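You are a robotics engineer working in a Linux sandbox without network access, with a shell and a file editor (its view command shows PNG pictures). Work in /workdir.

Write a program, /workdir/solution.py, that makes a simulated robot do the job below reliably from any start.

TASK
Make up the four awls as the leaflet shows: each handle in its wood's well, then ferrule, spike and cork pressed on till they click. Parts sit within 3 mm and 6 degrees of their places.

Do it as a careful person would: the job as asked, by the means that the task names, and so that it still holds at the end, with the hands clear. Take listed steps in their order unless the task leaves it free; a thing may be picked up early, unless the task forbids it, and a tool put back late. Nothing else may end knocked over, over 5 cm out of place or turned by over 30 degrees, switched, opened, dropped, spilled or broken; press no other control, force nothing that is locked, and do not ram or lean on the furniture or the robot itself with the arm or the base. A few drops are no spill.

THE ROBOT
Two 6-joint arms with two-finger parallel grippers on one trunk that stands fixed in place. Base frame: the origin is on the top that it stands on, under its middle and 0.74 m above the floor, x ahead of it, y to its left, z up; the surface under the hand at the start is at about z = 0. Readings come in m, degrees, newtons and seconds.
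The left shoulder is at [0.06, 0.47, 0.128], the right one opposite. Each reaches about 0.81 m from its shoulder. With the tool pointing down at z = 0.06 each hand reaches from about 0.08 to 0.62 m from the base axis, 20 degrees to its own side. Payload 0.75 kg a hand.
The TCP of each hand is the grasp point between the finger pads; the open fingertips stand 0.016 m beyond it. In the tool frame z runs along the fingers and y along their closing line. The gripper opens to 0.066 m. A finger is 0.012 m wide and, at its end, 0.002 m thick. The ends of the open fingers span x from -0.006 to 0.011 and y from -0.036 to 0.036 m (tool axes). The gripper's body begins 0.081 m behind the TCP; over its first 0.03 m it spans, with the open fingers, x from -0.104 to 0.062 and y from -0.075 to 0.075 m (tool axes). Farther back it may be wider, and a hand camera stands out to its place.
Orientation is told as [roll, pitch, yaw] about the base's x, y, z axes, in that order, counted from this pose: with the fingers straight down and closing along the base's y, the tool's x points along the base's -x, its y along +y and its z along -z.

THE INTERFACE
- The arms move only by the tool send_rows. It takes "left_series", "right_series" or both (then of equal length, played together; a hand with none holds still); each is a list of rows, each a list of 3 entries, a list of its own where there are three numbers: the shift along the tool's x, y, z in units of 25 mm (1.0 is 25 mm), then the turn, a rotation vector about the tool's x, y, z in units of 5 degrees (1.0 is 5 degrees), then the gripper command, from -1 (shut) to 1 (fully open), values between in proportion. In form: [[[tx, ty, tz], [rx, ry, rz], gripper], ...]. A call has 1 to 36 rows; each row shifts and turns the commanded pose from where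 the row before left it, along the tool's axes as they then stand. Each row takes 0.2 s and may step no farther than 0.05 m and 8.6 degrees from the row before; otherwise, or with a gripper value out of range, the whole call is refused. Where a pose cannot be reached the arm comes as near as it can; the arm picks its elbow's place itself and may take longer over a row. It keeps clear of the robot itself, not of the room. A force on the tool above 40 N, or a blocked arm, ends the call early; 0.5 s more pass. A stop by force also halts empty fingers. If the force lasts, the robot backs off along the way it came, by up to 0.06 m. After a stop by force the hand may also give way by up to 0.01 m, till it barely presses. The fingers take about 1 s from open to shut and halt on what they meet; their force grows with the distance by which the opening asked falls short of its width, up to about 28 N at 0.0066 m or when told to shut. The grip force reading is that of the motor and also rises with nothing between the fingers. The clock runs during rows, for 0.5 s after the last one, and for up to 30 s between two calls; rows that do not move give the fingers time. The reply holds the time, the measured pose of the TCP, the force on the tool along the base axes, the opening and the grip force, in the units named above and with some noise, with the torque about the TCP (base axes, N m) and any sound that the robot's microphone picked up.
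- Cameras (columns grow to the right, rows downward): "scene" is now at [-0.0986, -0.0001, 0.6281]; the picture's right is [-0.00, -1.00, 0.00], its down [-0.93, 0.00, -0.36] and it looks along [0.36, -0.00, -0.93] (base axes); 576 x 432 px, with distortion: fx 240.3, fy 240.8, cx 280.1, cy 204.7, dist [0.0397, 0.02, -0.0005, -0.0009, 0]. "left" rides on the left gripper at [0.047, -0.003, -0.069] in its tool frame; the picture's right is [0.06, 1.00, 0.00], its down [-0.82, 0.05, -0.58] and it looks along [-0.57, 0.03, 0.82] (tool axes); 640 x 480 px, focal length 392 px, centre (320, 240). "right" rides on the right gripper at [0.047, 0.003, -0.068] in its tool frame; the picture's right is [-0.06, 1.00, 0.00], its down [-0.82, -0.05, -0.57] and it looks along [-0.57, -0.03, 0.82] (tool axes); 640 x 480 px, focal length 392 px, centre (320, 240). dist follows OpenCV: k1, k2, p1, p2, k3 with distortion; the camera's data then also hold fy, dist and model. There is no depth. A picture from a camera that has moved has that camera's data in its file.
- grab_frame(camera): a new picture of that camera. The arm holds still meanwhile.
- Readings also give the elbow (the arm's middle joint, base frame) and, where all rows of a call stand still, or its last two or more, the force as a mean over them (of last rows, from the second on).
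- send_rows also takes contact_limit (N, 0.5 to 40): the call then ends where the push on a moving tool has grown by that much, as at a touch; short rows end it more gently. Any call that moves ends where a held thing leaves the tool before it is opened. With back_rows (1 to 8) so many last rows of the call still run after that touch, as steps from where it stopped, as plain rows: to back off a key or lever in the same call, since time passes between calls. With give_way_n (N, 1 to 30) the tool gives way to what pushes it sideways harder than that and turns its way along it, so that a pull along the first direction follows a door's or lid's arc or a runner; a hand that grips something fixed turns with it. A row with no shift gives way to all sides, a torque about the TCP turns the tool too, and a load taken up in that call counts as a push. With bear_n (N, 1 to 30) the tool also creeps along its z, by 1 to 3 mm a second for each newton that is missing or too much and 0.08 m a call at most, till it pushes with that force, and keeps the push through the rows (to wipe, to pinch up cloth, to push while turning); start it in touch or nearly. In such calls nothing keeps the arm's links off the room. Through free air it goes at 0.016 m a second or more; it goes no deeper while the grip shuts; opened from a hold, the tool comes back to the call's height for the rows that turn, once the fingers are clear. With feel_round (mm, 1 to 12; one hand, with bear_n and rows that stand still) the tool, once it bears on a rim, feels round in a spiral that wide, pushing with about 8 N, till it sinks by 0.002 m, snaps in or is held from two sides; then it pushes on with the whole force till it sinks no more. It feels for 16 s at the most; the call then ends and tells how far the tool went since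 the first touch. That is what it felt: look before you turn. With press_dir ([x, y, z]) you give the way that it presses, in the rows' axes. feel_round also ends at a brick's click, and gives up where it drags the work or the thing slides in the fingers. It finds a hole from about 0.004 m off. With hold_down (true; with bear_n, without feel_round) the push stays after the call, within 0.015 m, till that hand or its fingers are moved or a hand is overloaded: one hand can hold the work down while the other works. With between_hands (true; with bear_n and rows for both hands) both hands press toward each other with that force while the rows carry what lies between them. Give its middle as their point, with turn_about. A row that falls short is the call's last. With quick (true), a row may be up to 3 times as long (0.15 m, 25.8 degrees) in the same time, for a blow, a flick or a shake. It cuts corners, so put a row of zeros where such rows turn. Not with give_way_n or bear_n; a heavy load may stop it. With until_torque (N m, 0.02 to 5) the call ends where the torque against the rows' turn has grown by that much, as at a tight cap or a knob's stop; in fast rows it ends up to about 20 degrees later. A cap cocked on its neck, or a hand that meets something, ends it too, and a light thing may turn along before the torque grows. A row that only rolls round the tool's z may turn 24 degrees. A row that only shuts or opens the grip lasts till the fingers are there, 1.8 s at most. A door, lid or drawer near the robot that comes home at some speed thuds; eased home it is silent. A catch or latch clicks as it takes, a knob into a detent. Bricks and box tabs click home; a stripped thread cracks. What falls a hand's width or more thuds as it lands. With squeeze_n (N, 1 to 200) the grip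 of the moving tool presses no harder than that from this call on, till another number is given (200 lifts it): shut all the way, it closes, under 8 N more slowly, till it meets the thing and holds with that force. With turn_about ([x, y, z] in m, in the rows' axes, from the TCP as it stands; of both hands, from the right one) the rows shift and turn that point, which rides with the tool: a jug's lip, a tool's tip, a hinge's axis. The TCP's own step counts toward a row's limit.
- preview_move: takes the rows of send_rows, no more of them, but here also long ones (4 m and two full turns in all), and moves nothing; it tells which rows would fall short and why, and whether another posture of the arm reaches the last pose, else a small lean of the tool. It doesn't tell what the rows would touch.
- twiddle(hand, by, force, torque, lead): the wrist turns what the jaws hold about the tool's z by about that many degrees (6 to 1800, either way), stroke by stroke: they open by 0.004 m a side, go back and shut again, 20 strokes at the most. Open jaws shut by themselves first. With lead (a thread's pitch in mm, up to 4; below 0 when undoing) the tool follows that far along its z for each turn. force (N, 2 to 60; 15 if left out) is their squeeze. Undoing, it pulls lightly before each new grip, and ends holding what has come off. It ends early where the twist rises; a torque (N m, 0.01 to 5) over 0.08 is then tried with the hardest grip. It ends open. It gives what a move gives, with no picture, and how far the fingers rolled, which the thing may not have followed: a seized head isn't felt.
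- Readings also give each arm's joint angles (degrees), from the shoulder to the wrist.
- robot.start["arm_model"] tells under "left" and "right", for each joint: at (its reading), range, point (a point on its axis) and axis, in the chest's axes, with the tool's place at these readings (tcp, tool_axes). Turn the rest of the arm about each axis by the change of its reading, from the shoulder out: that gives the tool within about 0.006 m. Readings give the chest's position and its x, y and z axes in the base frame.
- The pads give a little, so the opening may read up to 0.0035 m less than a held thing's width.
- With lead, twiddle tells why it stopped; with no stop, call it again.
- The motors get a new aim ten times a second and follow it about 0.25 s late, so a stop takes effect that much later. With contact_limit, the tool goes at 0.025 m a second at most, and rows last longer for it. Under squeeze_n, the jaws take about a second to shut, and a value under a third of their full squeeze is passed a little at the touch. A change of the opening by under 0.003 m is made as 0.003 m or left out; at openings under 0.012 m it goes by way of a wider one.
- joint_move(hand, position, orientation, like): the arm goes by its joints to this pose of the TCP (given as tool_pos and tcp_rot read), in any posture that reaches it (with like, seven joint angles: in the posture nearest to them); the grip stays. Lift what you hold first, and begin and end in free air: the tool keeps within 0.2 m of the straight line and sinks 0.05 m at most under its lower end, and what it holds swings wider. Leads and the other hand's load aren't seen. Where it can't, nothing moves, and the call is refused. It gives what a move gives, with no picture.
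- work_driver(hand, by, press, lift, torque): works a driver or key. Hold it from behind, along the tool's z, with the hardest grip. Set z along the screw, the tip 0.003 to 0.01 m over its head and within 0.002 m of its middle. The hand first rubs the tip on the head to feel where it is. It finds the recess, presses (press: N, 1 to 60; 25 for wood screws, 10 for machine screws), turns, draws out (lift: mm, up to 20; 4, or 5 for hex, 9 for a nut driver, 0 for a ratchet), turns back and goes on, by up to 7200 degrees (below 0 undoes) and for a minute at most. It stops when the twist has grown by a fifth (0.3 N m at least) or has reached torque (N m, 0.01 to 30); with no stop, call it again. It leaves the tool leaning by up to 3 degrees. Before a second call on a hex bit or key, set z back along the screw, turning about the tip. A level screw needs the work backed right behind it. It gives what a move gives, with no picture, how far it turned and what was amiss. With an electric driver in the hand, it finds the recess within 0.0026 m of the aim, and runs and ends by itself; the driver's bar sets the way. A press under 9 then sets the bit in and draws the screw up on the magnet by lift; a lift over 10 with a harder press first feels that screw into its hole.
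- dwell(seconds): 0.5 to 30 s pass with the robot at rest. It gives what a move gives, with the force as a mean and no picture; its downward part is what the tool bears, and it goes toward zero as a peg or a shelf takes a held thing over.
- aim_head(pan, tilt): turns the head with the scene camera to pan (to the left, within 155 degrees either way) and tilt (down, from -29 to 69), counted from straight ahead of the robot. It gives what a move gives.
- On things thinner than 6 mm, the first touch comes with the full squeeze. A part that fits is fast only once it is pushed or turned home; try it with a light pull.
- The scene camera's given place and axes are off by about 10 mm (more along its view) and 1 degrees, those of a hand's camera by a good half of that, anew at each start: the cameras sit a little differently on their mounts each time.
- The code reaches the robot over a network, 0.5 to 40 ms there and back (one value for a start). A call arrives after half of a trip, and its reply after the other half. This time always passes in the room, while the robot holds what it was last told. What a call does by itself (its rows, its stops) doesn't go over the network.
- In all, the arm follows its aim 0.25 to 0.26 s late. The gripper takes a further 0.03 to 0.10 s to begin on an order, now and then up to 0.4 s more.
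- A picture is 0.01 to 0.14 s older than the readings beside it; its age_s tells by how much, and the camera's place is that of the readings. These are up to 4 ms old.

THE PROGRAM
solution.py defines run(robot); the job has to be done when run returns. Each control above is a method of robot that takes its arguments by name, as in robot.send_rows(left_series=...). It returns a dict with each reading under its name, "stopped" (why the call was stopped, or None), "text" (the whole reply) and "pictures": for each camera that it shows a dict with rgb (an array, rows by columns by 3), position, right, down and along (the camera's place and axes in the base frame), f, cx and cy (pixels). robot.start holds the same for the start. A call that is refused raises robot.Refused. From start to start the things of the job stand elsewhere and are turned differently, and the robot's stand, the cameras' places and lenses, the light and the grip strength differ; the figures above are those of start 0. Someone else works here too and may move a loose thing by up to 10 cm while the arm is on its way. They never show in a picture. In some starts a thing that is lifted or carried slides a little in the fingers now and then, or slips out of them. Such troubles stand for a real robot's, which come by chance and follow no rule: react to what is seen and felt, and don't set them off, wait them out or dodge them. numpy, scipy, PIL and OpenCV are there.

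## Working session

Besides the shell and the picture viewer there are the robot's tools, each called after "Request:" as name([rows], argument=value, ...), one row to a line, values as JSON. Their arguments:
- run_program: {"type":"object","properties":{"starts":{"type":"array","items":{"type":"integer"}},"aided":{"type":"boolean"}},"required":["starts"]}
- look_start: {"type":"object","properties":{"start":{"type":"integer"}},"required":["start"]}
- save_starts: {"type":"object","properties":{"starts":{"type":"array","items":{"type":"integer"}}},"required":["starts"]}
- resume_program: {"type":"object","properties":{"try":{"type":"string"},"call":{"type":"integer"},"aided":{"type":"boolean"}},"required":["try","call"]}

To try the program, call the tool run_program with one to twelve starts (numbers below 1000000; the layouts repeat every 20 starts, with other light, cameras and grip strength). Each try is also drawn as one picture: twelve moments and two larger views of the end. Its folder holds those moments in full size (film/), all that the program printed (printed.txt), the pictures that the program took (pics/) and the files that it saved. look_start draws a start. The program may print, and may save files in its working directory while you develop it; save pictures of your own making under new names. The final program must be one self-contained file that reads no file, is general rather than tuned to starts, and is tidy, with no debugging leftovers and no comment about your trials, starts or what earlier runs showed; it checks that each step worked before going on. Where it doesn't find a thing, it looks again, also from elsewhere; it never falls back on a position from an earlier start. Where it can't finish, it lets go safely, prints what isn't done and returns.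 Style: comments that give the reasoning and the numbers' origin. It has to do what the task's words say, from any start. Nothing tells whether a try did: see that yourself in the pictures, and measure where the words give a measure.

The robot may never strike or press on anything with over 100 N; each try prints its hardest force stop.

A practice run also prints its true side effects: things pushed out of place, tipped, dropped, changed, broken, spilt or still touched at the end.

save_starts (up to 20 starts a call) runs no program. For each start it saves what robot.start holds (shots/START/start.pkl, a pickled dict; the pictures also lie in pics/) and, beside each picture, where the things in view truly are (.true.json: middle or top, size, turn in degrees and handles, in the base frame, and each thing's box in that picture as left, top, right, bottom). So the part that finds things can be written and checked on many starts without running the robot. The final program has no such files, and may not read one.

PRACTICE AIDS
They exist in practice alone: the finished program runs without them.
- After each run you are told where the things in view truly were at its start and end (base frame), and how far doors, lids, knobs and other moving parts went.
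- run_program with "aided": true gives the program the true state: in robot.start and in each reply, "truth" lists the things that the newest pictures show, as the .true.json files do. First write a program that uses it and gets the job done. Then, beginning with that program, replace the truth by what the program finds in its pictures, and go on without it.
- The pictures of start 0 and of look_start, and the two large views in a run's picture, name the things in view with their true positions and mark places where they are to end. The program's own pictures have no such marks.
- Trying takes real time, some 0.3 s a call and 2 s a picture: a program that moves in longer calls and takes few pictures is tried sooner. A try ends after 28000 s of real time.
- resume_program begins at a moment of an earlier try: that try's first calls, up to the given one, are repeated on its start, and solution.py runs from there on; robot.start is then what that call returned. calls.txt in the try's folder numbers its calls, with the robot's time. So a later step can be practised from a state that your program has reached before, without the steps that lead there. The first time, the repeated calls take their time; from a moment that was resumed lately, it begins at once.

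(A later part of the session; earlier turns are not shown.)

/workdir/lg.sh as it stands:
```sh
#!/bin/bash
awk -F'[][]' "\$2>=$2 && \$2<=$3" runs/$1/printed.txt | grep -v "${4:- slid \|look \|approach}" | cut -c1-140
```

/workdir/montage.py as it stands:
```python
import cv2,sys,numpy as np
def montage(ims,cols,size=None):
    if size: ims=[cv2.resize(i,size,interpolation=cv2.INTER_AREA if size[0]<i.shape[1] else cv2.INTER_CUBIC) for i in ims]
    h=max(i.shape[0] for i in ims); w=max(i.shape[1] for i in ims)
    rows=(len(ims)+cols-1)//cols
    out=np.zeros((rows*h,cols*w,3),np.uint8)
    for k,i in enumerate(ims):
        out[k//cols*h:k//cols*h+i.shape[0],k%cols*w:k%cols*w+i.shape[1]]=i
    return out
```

View /workdir/runs/048_start123/film.png

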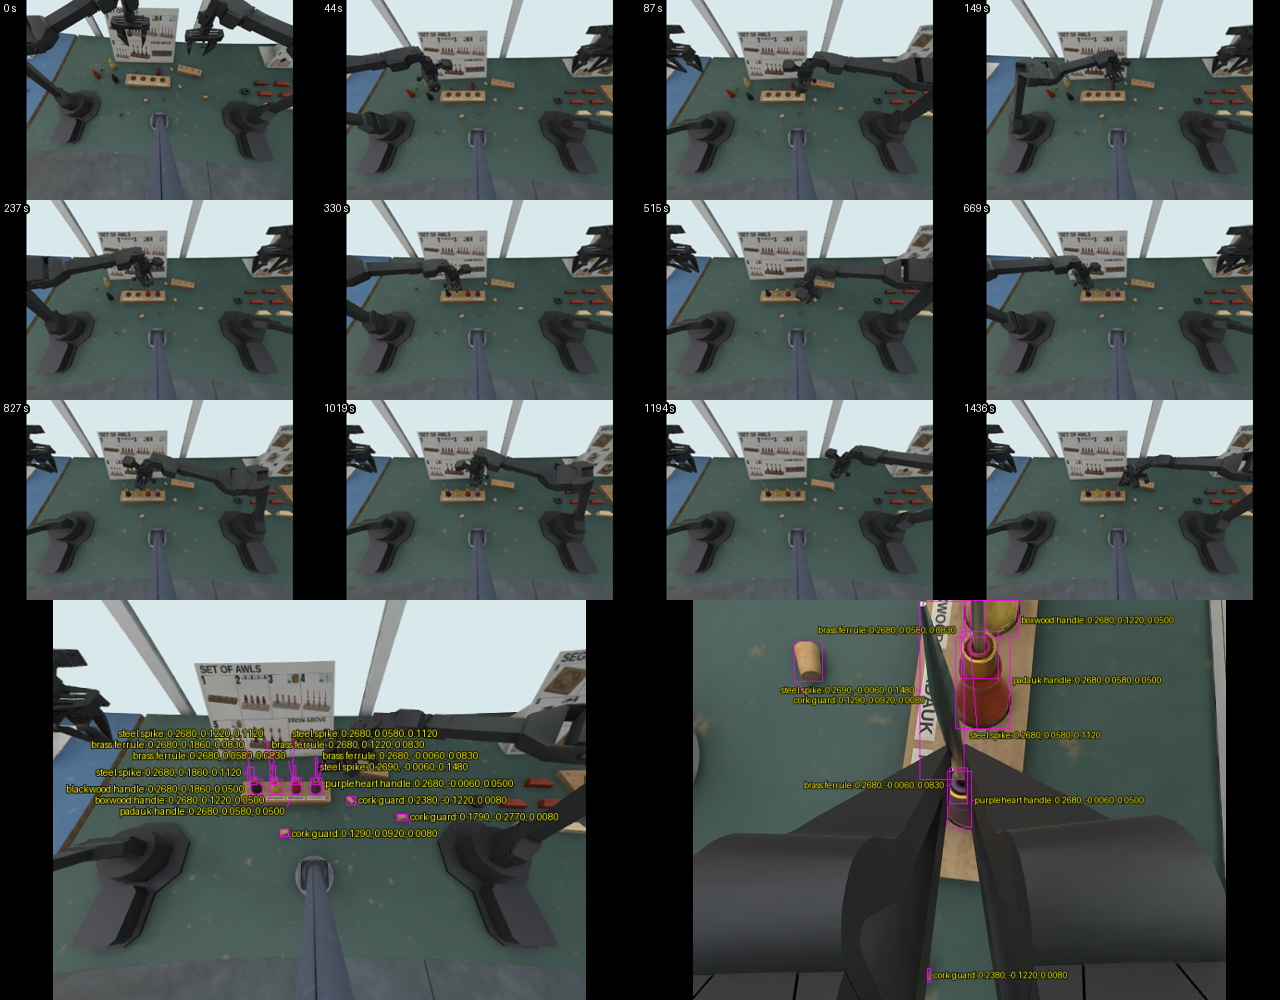

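```bash
cd /workdir && ./lg.sh 048_start123 560 814 " slid \|look \|approach\|vacancy\|trim \|base " | head -190
```

```text
[560] felt [-0.4  0.1  6.7] [-0.4, -0.1, -0.1]
[561] felt [-0.1 -0.0  8.7] [-1.8, -6.1, -1.9]
[562] felt [0.1 0.5 6.6] [2.4, 5.3, 5.5]
[563] felt [0.1 0.7 6.6] [1.1, 4.0, 6.2]
[563] dipped 0 0.00 [ 0.1  0.7 -0.7] [1.1, 4.0, 6.2]
[564] held 0.73 [ 0.1 -1.4 -0.8 -0.5 -0.0  0.0]
[564] dipped seen [ 0.2  0.0 -0.9] 5.23
[566] held 0.87 [-0.1  0.1 -0.4  0.2  0.3 -0.0]
[566] line up [ 0.7 -0.4 -0.8] axis [1.0 1.3]
[567] trimmed [-0.2 -0.9  2.4]
[568] trimmed [-0.5  0.2  4.6]
[569] felt [ 0.1 -0.5  6.7] [2.6, 4.1, 1.9]
[570] felt [ 0.0 -1.1  6.6] [0.2, -1.5, -0.4]
[571] felt [0.6 0.4 6.3] [1.6, 4.1, 9.5]
[571] dipped 1.50 0.47 [ 0.6  0.4 -0.6] [1.6, 4.1, 9.5]
[572] held 0.81 [-0.3  0.3 -0.1  0.3  0.5 -0.0]
[572] dipped seen [ 0.9  2.5 -0.4] 4.94
[574] held searched 0.73 0.80
[574] held 0.80 [-0.7 -0.4 -5.0 -0.1  0.4 -0.0]
[574] line up [-0.2  0.1  6.3] axis [0.5 1.9]
[576] held 0.74 [-0.0  0.5 -0.1  0.4  0.3  0.0]
[576] line up [ 0.0 -0.7 -3.7] axis [ 0.0 -0.4]
[578] held 0.88 [-0.5  0.4 -0.2  0.4  0.7 -0.0]
[579] felt [ 0.6 -0.3  6.2] [-0.5, -1.4, 0.2]
[580] felt [ 0.8 -0.4  7.1] [-2.2, -6.7, -2.1]
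[581] felt [0.8 0.7 6.2] [2.6, 4.9, 6.8]
[581] dipped -1.50 0.22 [ 0.8  0.7 -0.6] [2.6, 4.9, 6.8]
[582] held 0.87 [-0.2  0.2 -0.2  0.2  0.4 -0.0]
[582] dipped seen [ 0.5 -0.8 -0.9] 4.74
[584] held 0.83 [-0.8 -1.0 -0.6 -0.3  0.7 -0.0]
[584] line up [0.9 2.4 0.3] axis [0.5 1.0]
[585] trimmed [-0.3 -1.2  3.3]
[586] trimmed [0.2 0.3 4.5]
[587] felt [0.3 0.1 6.2] [1.9, 5.1, 4.6]
[588] felt [ 0.1 -0.1  6.3] [-1.4, -3.3, -1.2]
[589] felt [ 0.6 -0.1  2.0] [0.2, -1.0, 0.4]
[590] felt [ 0.1 -1.7 -2.5] [-1.6, -3.3, -1.8]
[590] dipped 3 0.44 [ 0.1 -1.7 -9.7] [-1.6, -3.3, -1.8]
[591] held 0.90 [-0.3 -0.0 -0.1 -0.1  0.6 -0.0]
[591] dipped seen [ 1.8  2.7 -9.4] 5.24
[592] lowered [ 0.9  1.8 10.6] [1.7, 4.2, 3.8]
[593] felt [ 0.2  0.2 18.2] [0.1, -1.0, 0.0]
[594] felt [ 0.7  0.8 18.1] [-1.8, -2.1, 0.4]
[596] SETBACK the spike did not come to rest in its place
[600] stop True [267.6  -8.3  66.6] [-0.0  0.0  1.0] 0.48 q [67.2 43.6 52.4 -1.9 81.5 67.7]
[603] wedged? 0.52 0.97 [  0.4 -94.4 -20.9] [-2.5 -5.4]
[603] SETBACK an awl did not stand upright
[607] stop False [ 359.8 -169.1    9.2] [-0.0 -0.0  1.0] 35.00 q [46.3 30.0 86.0 -0.6 59.7  0.2]
[610] held 0.72 [-0.3  0.2 -0.2  0.3  0.5  0.0]
[612] held 0.73 [-0.0  0.2 -0.1  0.3  0.3 -0.0]
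[612] line up [2.3 0.1 0.1] axis [-0.0  0.2]
[613] trimmed [-0.6 -0.0  3.6]
[614] felt [-0.5 -0.2  4.8] [1.7, 1.7, -0.3]
[615] felt [-0.3  0.3  2.4] [1.1, 1.6, 2.0]
[616] felt [1.2 0.3 2.4] [-1.7, -1.5, -0.4]
[617] felt [1.2 0.6 3.4] [0.3, 0.2, 0.6]
[617] dipped 0 0.00 [ 1.2  0.6 -3.2] [0.3, 0.2, 0.6]
[618] held 0.76 [-0.5  0.1 -0.2  0.3  0.5 -0.0]
[618] dipped seen [ 0.7  0.9 -3.6] 4.68
[620] held searched 0.67 0.77
[620] held 0.67 [-0.9 -1.3 -0.9 -0.8  0.3  0.0]
[620] line up [1.7 1.3 2.0] axis [2.0 2.8]
[622] held searched 0.65 0.76
[622] held 0.76 [ 0.2 -0.0 -5.5 -0.2 -0.1 -0.0]
[622] line up [-1.5 -2.5  6.1] axis [-0.3 -0.6]
[624] held searched 0.62 0.63
[624] held 0.62 [ 0.4  0.1 -0.1 -0.2 -0.2 -0.0]
[625] felt [-0.0 -0.4 12.0] [0.3, -0.3, -0.2]
[626] felt [ 0.1 -0.4  8.2] [-0.7, -1.4, -0.8]
[627] felt [-0.7 -0.4  5.2] [-2.4, -2.8, -2.0]
[628] felt [1.4 0.6 5.0] [-0.1, -0.7, 0.9]
[629] felt [0.5 0.2 4.9] [-0.8, -1.3, 4.0]
[629] dipped 0 0.00 [ 0.5  0.2 -1.1] [-0.8, -1.3, 4.0]
[630] held 0.70 [-0.2 -0.2 -0.4 -0.2  0.1  0.0]
[630] dipped seen [-0.4 -0.0 -1.1] 4.00
[632] held searched 0.62 0.86
[632] held 0.86 [ 0.1  0.2 -4.2  0.2 -0.1 -0.0]
[632] line up [0.8 0.9 5.3] axis [0.9 0.6]
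[634] held 0.82 [-0.1 -0.3 -0.2 -0.3  0.1 -0.0]
[634] line up [ 0.7 -0.1  2.0] axis [0.3 0.4]
[635] trimmed [ 0.1 -0.3  3.5]
[636] felt [-0.6  0.1  5.0] [0.9, -0.4, 0.1]
[637] felt [ 0.5 -0.1  2.5] [0.4, 0.4, 1.1]
[638] felt [1.3 1.7 2.3] [-0.7, 1.1, 3.2]
[639] felt [1.0 1.2 2.4] [-2.3, -1.5, 0.8]
[639] dipped 1.50 0.56 [ 1.0  1.2 -5.3] [-2.3, -1.5, 0.8]
[640] held 0.78 [ 0.0  0.3 -0.2  0.2  0.0 -0.0]
[640] dipped seen [ 2.3  2.9 -5.3] 5.68
[642] held searched 0.54 0.73
[642] held 0.73 [-0.9 -1.1 -6.7 -0.8  0.6  0.0]
[642] line up [0.5 0.4 6.9] axis [3.2 3.2]
[644] held searched 0.48 0.65
[644] held 0.65 [-1.6 -1.9 -8.2 -1.8  1.5 -0.0]
[644] line up [0.5 0.4 4.6] axis [1.2 1.2]
[646] held searched 0.44 0.66
[646] held 0.66 [ -1.5  -1.5 -13.8  -2.0   1.3  -0.0]
[647] trimmed [1.2 0.2 3.4]
[648] trimmed [0.2 0.6 3.5]
[649] felt [-0.8 -0.3 13.8] [-1.7, -1.9, -0.8]
[650] felt [ 0.6 -0.8  8.9] [-0.1, -0.1, -0.3]
[651] felt [-0.2 -0.6  4.0] [-2.0, -1.1, -2.1]
[652] felt [0.7 1.3 0.8] [0.3, 1.9, 1.8]
[652] dipped -1.50 0.00 [  0.7   1.3 -15.5] [0.3, 1.9, 1.8]
[653] held searched 0.60 0.71
[653] held 0.71 [ 0.1  0.0 -6.4 -0.1 -0.2 -0.0]
[653] dipped seen [ 1.1  1.9 -8.0] 14.29
[655] held searched 0.57 0.59
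[655] held 0.57 [-0.1 -0.7 -0.4 -0.6 -0.2  0.1]
[655] line up [2.0 1.8 1.4] axis [3.9 4.1]
[657] held searched 0.62 0.59
[657] held 0.62 [-0.1  0.2  0.1  0.2  0.1  0.0]
[657] line up [-1.7 -2.5  2.5] axis [ 0.4 -0.6]
[659] held searched 0.61 0.65
[659] held 0.61 [-0.5  0.2 -0.2  0.3  0.4 -0.0]
[660] trimmed [-0.5  0.1  3.2]
[661] felt [ 0.1 -0.1  3.7] [1.0, 0.3, -1.6]
[662] felt [1.0 1.4 3.6] [-1.0, -0.9, 3.7]
[663] felt [1.0 1.3 3.8] [-3.1, -2.9, 0.2]
[663] dipped 3 0.00 [ 1.0  1.3 -2.2] [-3.1, -2.9, 0.2]
[664] held searched 0.55 0.66
[664] held 0.66 [ 0.1  0.1 -9.4  0.1 -0.2  0.0]
[664] dipped seen [  4.1   3.3 -11.5] 4.00
[665] lowered [ 3.2  2.8 11.9] [-0.4, -1.1, 4.1]
[666] felt [ 1.6  1.3 18.7] [-2.0, -2.0, 1.7]
[667] felt [ 0.8  1.3 18.7] [-2.2, -0.7, 2.2]
[669] SETBACK the spike did not come to rest in its place
[673] stop False [ 348.9 -209.6   11.3] [-0.0  0.0  1.0] 35.16 q [ 43.6  17.3 104.3  -1.6  43.1  -2.3]
[676] held searched 0.44 0.51
[676] held 0.44 [0.0 0.0 0.0 0.0 0.0 0.0]
[678] held searched 0.58 0.60
[678] held 0.58 [-0.2 -0.1 -0.1  0.1  0.2 -0.0]
[678] line up [1.4 1.2 1.5] axis [0.3 0.2]
[679] trimmed [-0.3 -0.6  4.1]
[680] felt [-0.7 -0.6  5.7] [-0.8, -0.2, -0.6]
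[681] felt [-0.4 -1.1  2.1] [0.1, -0.5, -0.7]
[682] felt [0.3 0.4 1.3] [-0.8, -0.9, 1.8]
[683] felt [1.0 0.5 1.2] [-0.8, -1.5, 1.7]
[683] dipped 0 0.00 [ 1.0  0.5 -4.8] [-0.8, -1.5, 1.7]
[684] held searched 0.55 0.79
[684] held 0.79 [  0.2  -0.4 -13.3  -0.0  -0.3   0.0]
[684] dipped seen [  1.3   0.3 -18.0] 4.00
[685] felt [ 0.7  0.2 13.1] [-0.8, -1.0, 0.8]
[686] felt [ 1.0  0.8 13.2] [0.3, 0.9, 4.5]
[690] see spike 0.76
[693] wedged? 0.57 0.92 [  1.0 -94.4 -21.2] [-3.0 -5.0]
[693] see ferrule 0.88
[695] see ferrule 0.96
[699] straighten 15.80 [-3.0 -5.0]
[703] see ferrule 0.91
[703] costs [0.9] 1
[703] plan spike [ 346.1 -210.3   53.5] right 0.90 0 to [267.1  -8.0]
[706] see spike 0.51
[708] see spike 0.75
[711] grip spike 0.00
[713] SETBACK the fingers missed the spike
[716] costs [1.4] 1
[716] plan spike [ 351.3 -206.3   54.1] right 1.37 0 to [267.1  -8.0]
[719] see spike 0.35
[719] SETBACK the spike was not seen
[722] costs [1.8] 1
[722] plan spike [ 351.1 -205.5   54.3] right 1.78 0 to [267.1  -8.0]
[725] see spike 0.27
[725] SETBACK the spike was not seen
[728] costs [2.4] 1
[728] plan spike [ 351.4 -205.2   53.4] right 2.36 0 to [267.1  -8.0]
[732] see spike 0.32
[732] forget spike [ 351.1 -205.8   53.8]
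[732] SETBACK the spike was not seen
[738] new spike None [ 322.6 -232.2   30.5] 0.00 [ 0.9  1.0  1.1 83.0  0.7]
[738] costs [9.4] 221
[738] plan spike [ 322.6 -232.2   30.5] right 9.44 -90 to [267.1  -8.0]
[741] see spike 1.15
[743] see spike 0.85
[745] felt [0.5 0.3 7.5] [-1.9, -2.4, 4.4]
[746] felt [0.7 0.6 7.6] [-1.9, -1.3, 2.7]
[748] grip spike 3.70
[751] held 0.90 [ 0.1 -0.0 -0.3  0.0  0.0 -0.2]
[751] stop False [ 474.8 -229.0    2.5] [-0.3 -1.0  0.0] 6.96 q [ 27.8  39.4  80.5  -0.2  57.5 -47.7]
[754] held 0.79 [ 0.0  0.0 -0.4 -0.0  0.0 -0.2]
[756] held 0.84 [ 0.0  0.1 -0.4 -0.0  0.0 -0.2]
[757] felt [-0.2  0.2 13.0] [0.7, -0.7, -1.2]
[758] felt [ 0.9  0.9 12.9] [3.1, 0.4, 4.5]
[759] felt [ 0.6  0.9 13.0] [-1.1, 0.9, 3.2]
[762] costs [3.4] 1
[762] plan spike [ 462.5 -275.0    2.5] right 3.42 -45 to [267.1  -8.0]
[765] see spike 1.02
[767] see spike 0.85
[771] felt [ 1.4  0.0 10.3] [0.2, 0.0, 0.5]
[772] felt [ 0.5  0.3 10.3] [0.4, 0.6, 1.2]
[774] grip spike 3.70
```

```bash
cd /workdir && ./lg.sh 048_start123 535 560 " slid \|vacancy" | head -60; echo ...; ./lg.sh 048_start123 774 814 " slid \|look \|approach\|vacancy\|trim \|base " | head -50; cat pv.py; cat src/d_arm.py
```

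```text
[535] trim [ 0.4 -0.6  0.6]
[536] grip spike 3.50
[539] look right False [0.0 0.0 0.0 0.0 0.0 0.0]
[539] held 0.91 [ 0.1  0.3 -0.3  0.0 -0.1  0.0]
[539] stop True [267.5  -8.1  66.1] [-0.0  0.0  1.0] 0.00 q [67.0 45.2 50.0 -0.6 83.7 -2.6]
[542] look right True [ 0.4 -0.0 -0.2  0.0 -0.1  0.0]
[542] base [ -0.4 -96.3 -22.2] [-0.0  0.0]
[542] held 0.89 [ 0.1  0.6 -0.4  0.3 -0.3  0.0]
[544] base [  0.1 -96.6 -22.1] [-0.0  0.1]
[544] held 0.90 [-0.7 -0.6 -0.8 -0.3  0.2  0.0]
[544] line up [ 1.1  2.6 -1.1] axis [0.4 0.8]
[546] base [ -0.0 -96.6 -22.1] [-0.0  0.1]
[546] held searched 0.86 0.82
[546] held 0.82 [-0.6 -1.0 -4.8 -1.1  0.2  0.0]
[546] line up [0.3 0.7 5.0] axis [0.0 0.9]
[548] base [ -0.1 -96.7 -22.0] [-0.0  0.1]
[548] held 0.70 [ 0.2  0.4  0.1  0.2 -0.1 -0.0]
[549] trimmed [-0.0 -0.6  3.2]
[550] felt [ 0.1 -0.9  9.4] [-0.8, -0.5, -0.6]
[551] felt [-0.2 -0.3  6.6] [-1.1, -2.7, 0.0]
[552] felt [-0.3 -0.6  6.6] [1.2, 3.3, 3.6]
[553] felt [-0.3 -0.4  6.6] [-0.2, 1.4, 1.7]
[553] dipped 0 0.00 [-0.3 -0.4 -2.9] [-0.2, 1.4, 1.7]
[554] held 0.79 [ 0.2 -0.1 -0.5  0.0 -0.3  0.0]
[554] dipped seen [-0.2 -1.2 -3.6] 7.52
[556] base [ -0.1 -96.6 -21.9] [-0.0  0.1]
[556] held 0.79 [-0.1 -0.8 -0.6 -0.2  0.1  0.0]
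[556] line up [0.7 1.8 1.9] axis [1.0 1.6]
[557] trimmed [ 0.2 -0.9  3.2]
[558] trimmed [-0.4 -0.6  5.0]
[559] felt [-0.1 -1.4  8.4] [-0.6, -1.6, -0.9]
[560] felt [-0.4  0.1  6.7] [-0.4, -0.1, -0.1]
...
[774] grip spike 3.70
[777] held 0.70 [-1.0  0.4  0.3  0.5 -0.0  0.6]
[777] stop True [267.1  -8.0  66.0] [-0.0  0.0  1.0] 2.52 q [49.2 37.8 75.2 48.1 66.3 80.6]
[780] held 0.75 [-1.3  1.9  0.6  0.3 -0.0 -0.0]
[782] held 0.74 [-0.8  1.6  0.3  0.5 -0.1 -0.0]
[782] line up [-2.4  0.2  1.4] axis [-0.4 -0.1]
[783] trimmed [ 0.8 -1.1  3.1]
[784] trimmed [ 0.0 -1.0  2.2]
[785] trimmed [ 0.9 -0.1  4.1]
[786] felt [ 0.2 -0.7  6.0] [0.4, 0.7, -0.2]
[787] felt [ 0.6 -0.7  1.1] [-1.6, -0.5, -0.7]
[788] felt [ 0.3 -0.7 -3.4] [0.2, 1.6, -0.8]
[788] dipped 0 0.00 [ 0.3 -0.7 -9.4] [0.2, 1.6, -0.8]
[789] held 0.73 [-0.2  1.1  0.5  0.1 -0.7 -0.0]
[789] dipped seen [ 0.8 -0.6 -9.1] 4.00
[790] lowered [ 0.2 -0.9  3.8] [0.3, 0.0, -0.3]
[791] felt [ 0.7 -0.5  5.6] [0.6, 1.1, -1.1]
[792] felt [ 0.4 -0.6  0.3] [-0.7, 0.2, -1.7]
[794] SETBACK the spike did not come to rest in its place
[798] stop True [266.4  -7.8  66.1] [-0.0 -0.0  1.0] 3.49 q [53.6 25.2 95.3 54.7 37.0 96.5]
[801] held 0.70 [ 1.2 -1.7 -0.2 -1.0 -0.7 -0.1]
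[803] held 0.71 [ 0.2  0.0 -0.1 -0.3 -0.1 -0.0]
[803] line up [ 1.4 -1.4  0.9] axis [ 0.5 -0.6]
[804] trimmed [ 0.3 -0.7  3.7]
[805] felt [-0.4 -1.3  6.0] [-0.5, 0.4, -2.0]
[806] felt [-0.2 -0.9  1.9] [0.7, 0.8, 0.0]
[807] felt [-0.6 -1.1 -2.9] [-0.1, -1.2, -1.2]
[807] dipped 0 0.00 [-0.6 -1.1 -8.9] [-0.1, -1.2, -1.2]
[808] held 0.82 [ 0.0  0.6 -0.2 -0.0 -0.0 -0.0]
[808] dipped seen [-1.1 -0.4 -9.0] 4.00
[809] lowered [ 0.4 -0.6  4.7] [1.5, 2.6, -0.6]
[810] felt [-0.3 -1.9  5.7] [1.1, 0.4, -0.1]
[811] felt [ 0.5 -0.7  1.7] [0.8, 0.3, -1.1]
[812] felt [ 0.3 -0.1 -0.4] [1.2, 0.4, 1.2]
[814] SETBACK the spike did not come to rest in its place
import sys,glob,cv2,numpy as np
from montage import *
run=sys.argv[1]; ims=[]; have=sorted(int(f[-8:-4]) for f in glob.glob('/workdir/runs/%s/o[0-9]*.png'%run))
for n in sys.argv[2:]:
    k=max(h for h in have if h<=int(n)); im=cv2.imread('/workdir/runs/%s/o%04d.png'%(run,k)); cv2.putText(im,'[%d]'%k,(5,20),0,0.6,(0,0,255),2); ims.append(im)
cv2.imwrite('v/m.png',montage(ims,min(3 if len(ims)>4 else 2,len(ims))))


# ---------------------------------------------------------------- calibration and arm motion

class Calibration:
    """A Kalman filter for what the readings get wrong. Per arm it holds an offset for each joint and
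    a small twist of the tool, and then the place and turn of the rack, which is screwed down and so
    serves as the target in every picture that shows it."""

    # The hand is said to be 2 to 6 degrees off; most of that is in the wrist.
    ARM_DOUBT = np.r_[np.radians([1.2, 0.5, 0.6, 3, 2.5, 2.5]), [0.5 * MM] * 3, [0.35 * DEG] * 3]
    RACK_DOUBT = np.r_[0.02, 0.02, 0.2 * MM, 2 * DEG]
    # What constant offsets leave unexplained in a single posture.
    POSTURE_DOUBT = np.r_[[0.4 * MM] * 3, [0.12 * DEG] * 3]

    def __init__(self):
        self.rack = Body(RACK, np.eye(4))
        self.begin(self.rack.T)

    def begin(self, T):
        """Starts afresh from a rough pose of the rack."""
        self.x = np.r_[np.zeros(24), T[:2, 3], RACK_HEIGHT, azimuth_of(T[:3, 0])]
        self.P = np.diag(np.r_[self.ARM_DOUBT, self.ARM_DOUBT, self.RACK_DOUBT] ** 2)
        self.rack.T = pose(self.x[24:27], about(Z, self.x[27]))

    def fix_rack(self):
        """From here on the rack defines the frame, so that what has been found stays where it is."""
        self.P -= self.P[:, 24:] @ np.linalg.solve(self.P[24:, 24:], self.P[24:])

    def update(self, arm, picture, blockers):
        """Fits the rack in a hand's picture and corrects the hand's pose by it. Tells whether the rack was seen."""
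        rack, hand = self.rack.T, arm.hand.T
        arm_to_rack = carry(rack[:3, 3] - hand[:3, 3])
        H = np.zeros((6, 28))
        H[:3, 24:27], H[5, 27] = np.eye(3), 1
        by_joints, by_tool = arm.chain.jacobian(arm.q + arm.errors[:6], hand[:3, 3]), np.kron(np.eye(2), hand[:3, :3])
        H[:, arm.slot] = -arm_to_rack @ np.c_[by_joints, by_tool]
        S = H @ self.P @ H.T + arm_to_rack @ np.diag(self.POSTURE_DOUBT ** 2) @ arm_to_rack.T
        seen, reaches = Body(RACK, rack), (7, 5, 3, 2, 2)
        if np.sqrt(S.diagonal()[:3].max()) > 2 * MM:
            ray = unit(rack[:3, 3] - picture.eye)
            guesses = [nudged(rack, np.r_[ray * depth * MM, 0, 0, yaw * DEG]) for depth in (-15, 0, 15) for yaw in (-4, 0, 4)]
            seen.T, reaches = picture.search(seen, blockers, 70, guesses, blur=4)[1], (14, 10) + reaches
        [quality], C = fit([(picture, seen)], [(seen, rack, np.linalg.inv(S))], blockers, reaches)
        if quality.share < 0.75 or quality.count < 75:
            return False
        K = self.P @ H.T @ np.linalg.inv(S)
        self.x += K @ twist_to(rack, seen.T)
        self.P -= K @ (S - C) @ K.T
        self.rack.T = pose(self.x[24:27], about(Z, self.x[27]))
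        # What remains belongs to this posture: the hand takes it up until it next travels.
        arm.correct(self.rack.T @ inverse(seen.T) @ hand)
        return True


class Arm:
    """One arm. Angles (q) are as the motors read them; poses are where the hand truly is."""

    # The wrist keeps 22 degrees from its singularity. Beyond 76 degrees toward the other shoulder
    # the upper arm meets the trunk, and with the elbow bent by less than 26 the height is unsteady.
    LOW, HIGH = np.radians([[-75.5, -50, 26, -165, 22, -165], [100, 70, 148, 165, 120, 165]])
    STIFFNESS = np.array([43, 265, 227, 78, 37, 10.4])  # the joints are springs; N m per radian, measured in presses
    NIMBLE = [1, 3, 4]  # the shoulder and the wrist's first two joints, which make the small moves
    WIDEST = 0.066

    def __init__(self, robot, side, calibration):
        self.robot, self.side, self.calibration = robot, side, calibration
        self.outward = 1 if side == "left" else -1
        self.slot = slice(0, 12) if side == "left" else slice(12, 24)
        self.chain = Chain(robot.start["arm_model"][side], np.array(robot.start["chest position"]))
        self.hand, self.local, self.corrected, self.held = Body(None, np.eye(4)), np.eye(4), False, None
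        self.sighted = set()  # the awls that it has seen in this posture
        self.grip, self.clicks = 1.0, 0
        # The tool's readings are off by a steady twist of about a millimetre. The sums are for its least-squares
        # estimate, and begin with the weight of a guess of zero.
        self.bias, self.sums = np.zeros(6), np.c_[0.05 * np.eye(3), np.zeros((3, 2))]
        self.take(robot.start)
        self.aim, self.sent = self.chain.forward(self.q), self.q
        self.first = self.read, camera_pose(robot.start["pictures"][side])
        self.camera = Body(None, self.mount, self.hand)

    # ---- where it is

    @property
    def errors(self):
        return self.calibration.x[self.slot]

    @property
    def mount(self):
        """The camera's pose on the tool, as the robot tells it."""
        return inverse(nudged(self.first[0], -self.bias)) @ self.first[1]

    @property
    def tool(self):
        return pose(self.errors[6:9], turn(self.errors[9:])) @ self.local

    def pose_at(self, q):
        return self.chain.forward(q + self.errors[:6]) @ self.tool

    def solve(self, T):
        return self.chain.solve(T @ inverse(self.tool)) - self.errors[:6]

    def spare(self, q):
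        """How far the angles are inside their limits; below zero, they are outside."""
        q = q * [self.outward, 1, 1, 1, 1, 1]
        return np.minimum(q - self.LOW, self.HIGH - q)

    def correct(self, T):
        """Takes T as the hand's true pose in this posture; None goes back to the calibration."""
        self.local, self.corrected, self.sighted = np.eye(4), T is not None, set()
        if self.corrected:
            self.local = inverse(self.pose_at(self.q)) @ T
        self.hand.T = self.pose_at(self.q)

    def take(self, reply):
        R = Rotation.from_euler("xyz", reply[self.side + "_tcp_rot"], degrees=True).as_matrix() @ attitude(0, 0)
        self.read, self.angles = pose(reply[self.side + "_tool_pos"], R), reply[self.side + "_joint angles"]
        self.q = self.chain.solve(nudged(self.read, -self.bias))
        self.opening = reply[self.side + "_opening"]
        self.clicks += "snap" in str(reply.get("heard"))
        self.hand.T, self.hand.shape = self.pose_at(self.q), finger_shape(self.opening)

    def picture(self):
        """Takes a picture. The camera's place is free of the readings' bias, which thus shows as the hand turns."""
        reply = self.robot.grab_frame(camera=self.side)
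        shot = reply["pictures"][self.side]
        self.clicks += "snap" in str(reply.get("heard"))
        turned = np.eye(3) - self.read[:3, :3] @ self.first[0][:3, :3].T
        miss = twist_to(camera_pose(shot) @ inverse(self.first[1]) @ self.first[0], self.read)
        self.sums += turned.T @ np.c_[turned, miss[:3], miss[3:]]
        self.bias = np.linalg.solve(self.sums[:, :3], self.sums[:, 3:]).T.ravel()
        self.q = self.chain.solve(camera_pose(shot) @ inverse(self.mount))  # the joints creep between calls
        self.hand.T = self.pose_at(self.q)
        return Picture(shot, self.camera)

    def find_fingers(self):
        """Shifts the camera on its mount until the fingers are where its pictures show them. At one opening
        the edges of their shading can pass for their outline, so they have to fit at two."""
        views = []
        for width in (0.02, self.WIDEST):
            self.set_opening(width)
            picture = self.picture()
            views.append((picture, Body(self.hand.shape, np.eye(4), self.hand)))
        fingers = Body(self.hand.shape, self.hand.T)
        self.camera.T = self.mount
        ray = unit(fingers.T[:3, 3] - picture.eye)
        seen = picture.search(fingers, [], 110, [shifted(fingers.T, ray * k * MM) for k in range(-30, 31, 2)], blur=3)[1]
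        self.camera.world = self.hand.T @ inverse(seen) @ self.camera.world
        (narrow, wide), _ = fit(views, [(self.camera, self.hand.T @ self.mount, spread(6, 0.4))], [], (8, 5, 3, 2, 2))
        note('fingers', narrow.share, wide.share, (self.camera.T - self.mount)[:3, 3] / MM)  #D
        return narrow.share > 0.6 and wide.share > 0.8

    # ---- how it moves

    def send(self, commands, **options):
        """One row for each set of commanded angles. A stop or a row that falls short is a setback."""
        for first in range(0, len(commands), 36):
            rows, aim = [], self.aim
            for T in self.chain.forward(np.array(commands[first:first + 36])):
                step = (twist_to(aim, T).reshape(2, 3) @ aim[:3, :3] / [[0.025], [5 * DEG]]).round(7)
                rows.append([*step.tolist(), self.grip])
                aim = T
            reply = self.robot.send_rows(**{self.side + "_series": rows}, **options)
            self.take(reply)
            if reply["stopped"] or "out of reach" in reply["text"]:
                self.aim, self.sent = self.chain.forward(self.q), self.q
                raise Setback(reply["stopped"] or "a pose was out of reach")
            self.aim = aim
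        self.sent = commands[-1]

    @staticmethod
    def band(q):
        """The middle and half the width of the band of commands within which friction keeps the joints at these
        angles. Shoulder and elbow sag under the arm's weight. The figures (degrees) are a least-squares fit to
        small moves in many postures."""
        sag = 0.14 + 1.04 * np.sin(q[1]) + 0.65 * np.sin(q[1] + q[2])
        return q - np.radians([0, sag, 0.29, 0, 0, 0]), np.radians([0.1, 0.44 + 0.53 * abs(sag), 0.35, 0.07, 0.15, 0.19])

    def follow(self, path, fine=False):
        """Goes through these angles. Each joint's command keeps to the band's edge while the joint moves, and
        for two more rows as it lags. Then it returns to the middle, where the joint does not creep on."""
        path = np.array([self.q, *path] + [path[-1]] * 3)
        steps = np.diff(path, axis=0)
        moving = np.sign(steps) * (np.abs(steps) > 0.004 * DEG)
        way = moving.copy()
        for lag in (1, 2):
            way[lag:] = np.where(way[lag:], way[lag:], moving[:-lag])
        middle, half = np.swapaxes([self.band(q) for q in path[1:]], 0, 1)
        commands = middle + way * half
        if fine:  # the robot ignores steps of about a millimetre, unless the tool also turns a little
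            commands[-3::-2, 5] -= 1 * DEG
        self.send(commands)

    def swing(self, corners):
        """Straight lines in joint space, in rows of at most 30 mm and 6 degrees, halting at each corner."""
        path = []
        for a, b in zip([self.q, *corners], corners):
            T = self.chain.forward(np.linspace(a, b, 21))
            steps = np.array([length(twist_to(A, B).reshape(2, 3)) for A, B in zip(T, T[1:])])
            rows = int(20 * (steps / [0.03, 6 * DEG]).max()) + 2
            path += [*np.linspace(a, b, rows + 1)[1:], b]
        self.follow(path[:-1])

    def slide(self, goal, step=0.008):
        """A straight line to a pose, or by a shift."""
        begin = self.hand.T
        twist = np.r_[goal, 0, 0, 0] if np.ndim(goal) == 1 else twist_to(begin, goal)
        rows = int(max(length(twist[:3]) / step, length(twist[3:]) / (4 * DEG))) + 2
        path = self.solve(np.array([nudged(begin, twist * k / rows) for k in range(1, rows + 1)]))
        if self.spare(path[-1]).min() < min(-8 * DEG, self.spare(self.q).min() - 2 * DEG):
            raise Setback("a pose was beyond the joints' limits")
        before = self.q  #D
        self.follow(path, fine=True)
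        note('slid', twist_to(self.chain.forward(path[-1]), self.chain.forward(self.q)) * TW, (self.q - path[-1]) / DEG * 10, (path[-1] - before) / DEG)  #D

    def trim(self, point, goal):
        """Takes a point that rides with the hand to a goal nearby. The wrist's first two joints line it up, then the
        shoulder moves alone: these have little play, and friction holds the others."""
        J = self.chain.jacobian(self.q + self.errors[:6], point)[:3]
        wrist, shoulder = np.zeros((2, 6))
        shoulder[1], *wrist[3:5] = np.linalg.solve(J[:, self.NIMBLE], goal - point)
        shares = np.linspace(0, 1, 3 + int(length(J @ shoulder) / 0.003))[:, None]
        self.follow([self.q + wrist / 2, self.q + wrist, *(self.q + wrist + shoulder * shares)], fine=True)

    def feel_down(self, point, spot):
        """Lowers a point that rides with the hand to a spot, in steps so short that it presses with only some 4 N if it lands
        on something first. Tells whether it did."""
        grip, stalls = apply(inverse(self.hand.T), point), 0
        while point[2] > spot[2] + 1 * MM and stalls < 2:
            self.trim(point, np.r_[spot[:2], point[2] - 3.5 * MM])
            before, point = point, apply(self.hand.T, grip)
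            stalls += before[2] - point[2] < 1.5 * MM
            note('felt', (point - spot) / MM, self.robot.last[self.side + '_force'])  #D
        return stalls == 2

    def press(self, point, force, depth):
        """Pushes down with a point that rides with the hand, 3 N more at each step. Sideways drift is steered against. It ends
        at a click, after sinking by depth, or on sliding off. Tells whether it was borne up to the full force instead."""
        clicks, grip = self.clicks, apply(inverse(self.hand.T), point)
        rock = np.r_[np.zeros(5), 1.5 * DEG]  # makes the robot take small steps, as in follow
        middle, half = self.band(self.q)
        self.sent = middle - half * np.sign(self.chain.jacobian(self.q, point)[2]) * [0, 1, 1, 0, 1, 0]
        borne = False
        with suppress(Setback):  # the robot stops by itself at 40 N, or if the part gets away from the fingers
            for _ in range(round(force / 3)):
                now = apply(self.hand.T, grip)
                J = self.chain.jacobian(self.q + self.errors[:6], now)[:3]
                step = J.T @ (-3 * UP) / self.STIFFNESS
                step[self.NIMBLE] += 0.7 * np.linalg.solve(J[:, self.NIMBLE], (point - now) * [1, 1, 0])
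                self.send([self.sent + step / 2 + rock, self.sent + step, self.sent + step + rock, self.sent + step])
                note('press', 3 * (_ + 1), (apply(self.hand.T, grip) - point) / MM, self.robot.last[self.side + '_force'], self.opening, self.clicks > clicks)  #D
                moved = apply(self.hand.T, grip) - point
                borne = self.clicks == clicks and -moved[2] < depth and length(moved[:2]) < 2.5 * MM
                if not borne:
                    break
            self.relax()
        return borne

    def relax(self):
        """Takes the push off whatever the hand bears on."""
        self.send(np.linspace(self.sent, self.band(self.q)[0], 5)[1:])

    def set_opening(self, width, wait=True):
        self.grip = float(np.clip(2 * width / self.WIDEST - 1, -1, 1))
        if wait:
            self.send([self.sent] * 3)

    def get_in_step(self):
        """Rows count from the commanded pose, which is not told and strays over long moves; a joint move
        sets it to a known one."""
        sent = self.band(self.q)[0]
        aim = self.chain.forward(sent)
        told = nudged(aim, self.bias)
        angles = Rotation.from_matrix(told[:3, :3] @ attitude(0, 0)).as_euler("xyz", degrees=True)
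        with suppress(self.robot.Refused):  # then nothing has changed
            self.take(self.robot.joint_move(hand=self.side, position=told[:3, 3].tolist(), orientation=angles.tolist(),
                                            like=self.angles))
            self.sent, self.aim = sent, aim
```

```bash
cd /workdir && ls runs/048_start123 | head -20; ls runs/048_start123 | wc -l; cat dev.py; cat devhook.py
```

```text
calls.txt
checks.pkl
film
film.png
log.pkl
o0012.png
o0014.png
o0017.png
o0020.png
o0023.png
o0026.png
o0029.png
o0032.png
o0035.png
o0040.png
o0042.png
o0045.png
o0048.png
o0051.png
o0054.png
195
import pickle, glob, json, sys, time
from montage import *
exec(''.join(open(f).read() for f in sorted(glob.glob('/workdir/src/[a-y]_*.py'))))
exec(open('/workdir/devhook.py').read())
np.set_printoptions(precision=2, suppress=True, linewidth=190, floatmode='fixed')
TW=np.array([1e3,1e3,1e3,57.3,57.3,57.3])
def overlay(pic,bodies,blockers,crop=None,zoom=1,gain=1.0,flip=True):
    im=np.clip(pic.rgb[:,:,::-1]*gain,0,255).astype('u1'); o=np.zeros(2)
    if crop is not None:
        (u,v),h=crop; u=int(np.clip(u,h,pic.size[0]-h)); v=int(np.clip(v,h,pic.size[1]-h)); im=im[v-h:v+h,u-h:u+h]; o=np.array([u-h,v-h])
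    im=cv2.resize(im,None,fx=zoom,fy=zoom,interpolation=cv2.INTER_CUBIC)
    for b,col in zip(bodies,[(0,0,255),(0,255,0),(255,0,255),(255,255,0),(0,255,255)]*9):
        for u in pic.outline(b,blockers)[1]: cv2.circle(im,tuple(int(round(a)) for a in (u-o+.5)*zoom-.5),1 if zoom>2 else 0,col,-1)
    return im[::-1,::-1].copy() if flip else im
def logpic(e):
    hand=Body(finger_shape(e['opening']),e['hand']); cam=Body(None,e['cam'],hand); return Picture(e['shot'],cam),hand
def section(pic,T,half,z0,z1,res=8,gain=1.0):
    z=T[:3,2]; x=unit(np.cross(z,pic.eye-T[:3,3]))
    u,v=np.meshgrid(np.arange(-half*res,half*res+1)/res,np.arange(z1*res,z0*res-1,-1)/res)
    P=T[:3,3]+u[...,None]*MM*x+v[...,None]*MM*z; px=pic.project(P)[0].astype('f4')
    return np.clip(cv2.remap(pic.rgb,px[...,0],px[...,1],cv2.INTER_CUBIC)[:,:,::-1]*gain,0,255).astype('u1')
def hcat(ims):
    h=max(i.shape[0] for i in ims); return np.hstack([np.pad(i,((0,h-i.shape[0]),(0,4),(0,0))) for i in ims])
def sets():
    return {int(f.split('start')[1].split('/')[0]):pickle.load(open(f,'rb')) for f in sorted(glob.glob('/workdir/runs/02[01]*/pics.pkl'))}
KN={k.name:k for k in (HANDLES,FERRULES,SPIKES,CORKS,HOLDER)}
def rundir(d): return d if '/' in d else '/workdir/runs/'+d
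def load(d,n=None,log=False):
    """job at the last checkpoint at or before call n; with log, it can replay on"""
    d=rundir(d); ck=pickle.load(open(d+'/checks.pkl','rb')); k=max(x for x in ck if n is None or x<=n)
    class Start: start={}
    r=Logged(None,pickle.load(open(d+'/log.pkl','rb')),k) if log else Logged(Start,n=k)
    job=r.job=thaw(ck[k],r); return job
def replay(d,n):
    """the job just after it has dealt with call n"""
    job=load(d,n,True); job.robot.stop_at=n+1; DEV['most']=99
    try: job.work()
    except Abort as e: print('stopped',e)
    return job
def shot(job,log,n):
    """puts the job's arm in the state of picture n of a log, and returns arm and picture"""
    name,kw,rep=log[n]; arm=job.bench.arms[kw['camera']=='right']
    for a in job.bench.arms: a.take(log[max(k for k in log if k<n and 'left_opening' in log[k][2])][2]); a.correct(None)
    class R:
        pending=None; 
        def grab_frame(self,camera):
            r=dict(rep); r['pictures']={k:dict(s,rgb=cv2.imdecode(np.frombuffer(s['rgb'],'u1'),1) if isinstance(s['rgb'],bytes) else s['rgb']) for k,s in rep['pictures'].items()}; return r
    R.n=n; old=arm.robot; arm.robot=R(); pic=arm.picture(); arm.robot=old
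    job.bench.calibration.update(arm,pic,job.bench.blockers(arm)); return arm,pic
def getlog(d): return pickle.load(open(rundir(d)+'/log.pkl','rb'))
def frames(log,first=0): return [n for n in log if n>=first and log[n][0]=='grab_frame' and log[n][1]['camera']!='scene']
Bench.missed=set(); Part.wedged=False; Bench.labels=property(lambda s: Body(LABELS,np.eye(4),s.rack), lambda s,v: None)
Bench.leaflet_fits=[]; Planner.margin=0; Part.shifts=0; Part.makeshift=False


# ======== development only ========
import pickle, time, sys, os, traceback, io, base64
np.set_printoptions(precision=1, suppress=True, linewidth=190, floatmode='fixed')
TW = np.array([1e3, 1e3, 1e3, 57.3, 57.3, 57.3])
DEV = {}
def note(*a):
    r = DEV.get('robot')
    print('[%d]' % r.n if r else '', *[('%.2f' % x if isinstance(x, (float, np.floating)) else x) for x in a], flush=True)
def draw(pic, bodies, blockers, gain=None):
    im = np.clip(pic.rgb[:, :, ::-1] * (gain or min(2.5, 215 / np.percentile(pic.rgb, 95))), 0, 255).astype('u1')
    for b in bodies:
        col = (0, 0, 255) if isinstance(b, Part) and b.kind is HANDLES else (255, 0, 255) if isinstance(b, Part) else (0, 255, 0)
        px = np.round(pic.outline(b, blockers)[1]).astype(int); im[px[:, 1], px[:, 0]] = col
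    return im[::-1, ::-1].copy()
def _names(): return {k: v for k, v in globals().items() if isinstance(v, (type, Kind, Turned, Compound)) and k[0] != '_' and k[0].isupper() and k != 'Rotation'}
def freeze(o):
    ids = {id(v): k for k, v in _names().items()}
    class P(pickle.Pickler):
        def persistent_id(self, x): return 'robot' if isinstance(x, Logged) else ids.get(id(x))
    f = io.BytesIO(); P(f).dump(o); return f.getvalue()
def thaw(data, robot):
    class U(pickle.Unpickler):
        def persistent_load(self, k): return robot if k == 'robot' else globals()[k]
    return U(io.BytesIO(data)).load()
class Abort(BaseException): pass
class Logged:
    """Logs every call; replays a log when there is no real robot."""
    def __init__(self, robot, replay=None, n=0):
        self.real, self.replay, self.n = robot, replay, n
        self.log = {}; self.start = self.last = robot.start if robot else replay[n][2]; self.Refused = getattr(robot, 'Refused', KeyError); self.spent = 0
        self.log[n] = ('start', {}, {k: v for k, v in self.start.items()}); self.checks = {}; self.truth = []; self.pending = None; self.job = None; self.stop_at = None; DEV['robot'] = self
    def flush(self):
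        if self.pending and self.job and self.real:
            n, arm, pic = self.pending; b = self.job.bench
            cv2.imwrite('o%04d.png' % n, draw(pic, [arm.hand, b.rack] + b.parts, b.blockers(arm)), [cv2.IMWRITE_PNG_COMPRESSION, 1])
            for t in self.truth if self.checks else []:
                k = [k for k in STEPS if k.name in t['name']]; key = (t['name'], *np.round(t['centre'], 2))
                if k and key not in DEV.setdefault('odd', []) and min([length(p.middle - t['centre']) for p in b.of_kind(k[0])], default=1) > 0.022:
                    DEV['odd'].append(key); note('TRUTH unmodelled', t['name'], np.array(t['centre']) * 1e3, t['tilt'])
        self.pending = None
    def check(self):
        self.checks[self.n] = freeze(self.job)
    def __getattr__(self, name):
        def call(**kw):
            self.flush(); n = self.n + 1
            if self.real is None:
                if n not in self.replay or self.replay[n][0] != name or n == self.stop_at: raise Abort(n, name)
                rep = self.replay[n][2]
                for s in rep.get('pictures', {}).values():
                    if isinstance(s['rgb'], bytes): s['rgb'] = cv2.imdecode(np.frombuffer(s['rgb'], 'u1'), 1)
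            else:
                t = time.time()
                try: rep = getattr(self.real, name)(**kw)
                except self.Refused as e:
                    note('REFUSED', name, e); raise
                self.spent += time.time() - t
                small = dict(rep); small['pictures'] = {k: dict(s, rgb=cv2.imencode('.png', s['rgb'])[1].tobytes()) for k, s in (rep.get('pictures') or {}).items()} if name == 'grab_frame' else {}
                self.log[n] = (name, kw, small)
            self.n = n
            if name != 'grab_frame': self.last = rep
            elif rep.get('truth'): self.truth = rep['truth']
            if rep.get('stopped') or rep.get('heard'): note('!!', rep.get('stopped'), rep.get('heard'))
            return rep
        return call
_picture, _advance, _recover = Arm.picture, Job.advance, Job.recover
def _pic(self):
    p = _picture(self); self.robot.pending = (self.robot.n, self, p); DEV['pic'] = p; DEV['arm'] = self; return p
def _adv(self, kind, early=False):
    self.robot.check(); return _advance(self, kind, early)
def _rec(self):
    DEV['setbacks'] = DEV.get('setbacks', 0) + 1
    if DEV['setbacks'] > DEV.get('most', 8): raise Abort('too many setbacks')
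    return _recover(self)
Arm.picture, Job.advance, Job.recover = _pic, _adv, _rec
def dev_run(robot, body, state=None, n=0):
    robot = Logged(robot, n=n); t0 = time.time(); c0 = time.process_time()
    job = robot.job = thaw(state, robot) if state else Job(robot)
    try: body(job)
    except (Exception, Abort): traceback.print_exc(file=sys.stdout)
    finally:
        robot.flush(); robot.check(); pickle.dump(robot.checks, open('checks.pkl', 'wb')); pickle.dump(robot.log, open('log.pkl', 'wb'))
        print('spent %.0f of %.0f s, cpu %.0f, calls %d, t %.0f' % (robot.spent, time.time() - t0, time.process_time() - c0, robot.n, robot.last['t'])); print(' ' * 2700)
```

```bash
cd /workdir && cat > /tmp/x.py <<'EOF'
import cv2,numpy as np,sys
from montage import *
run='048_start123'; ims=[]
for n in (542,544,546,548,554,556,564,566,572,574,582,591):
    im=cv2.imread('/workdir/runs/%s/o%04d.png'%(run,n)); c=im[0:400,230:410].copy(); c=cv2.resize(c,None,fx=1.3,fy=1.3,interpolation=cv2.INTER_CUBIC); cv2.putText(c,'[%d]'%n,(5,20),0,0.6,(0,0,255),2); ims.append(c)
cv2.imwrite('v/m.png',montage(ims,6))
EOF
./py /tmp/x.py
```

```text
(no output)
```

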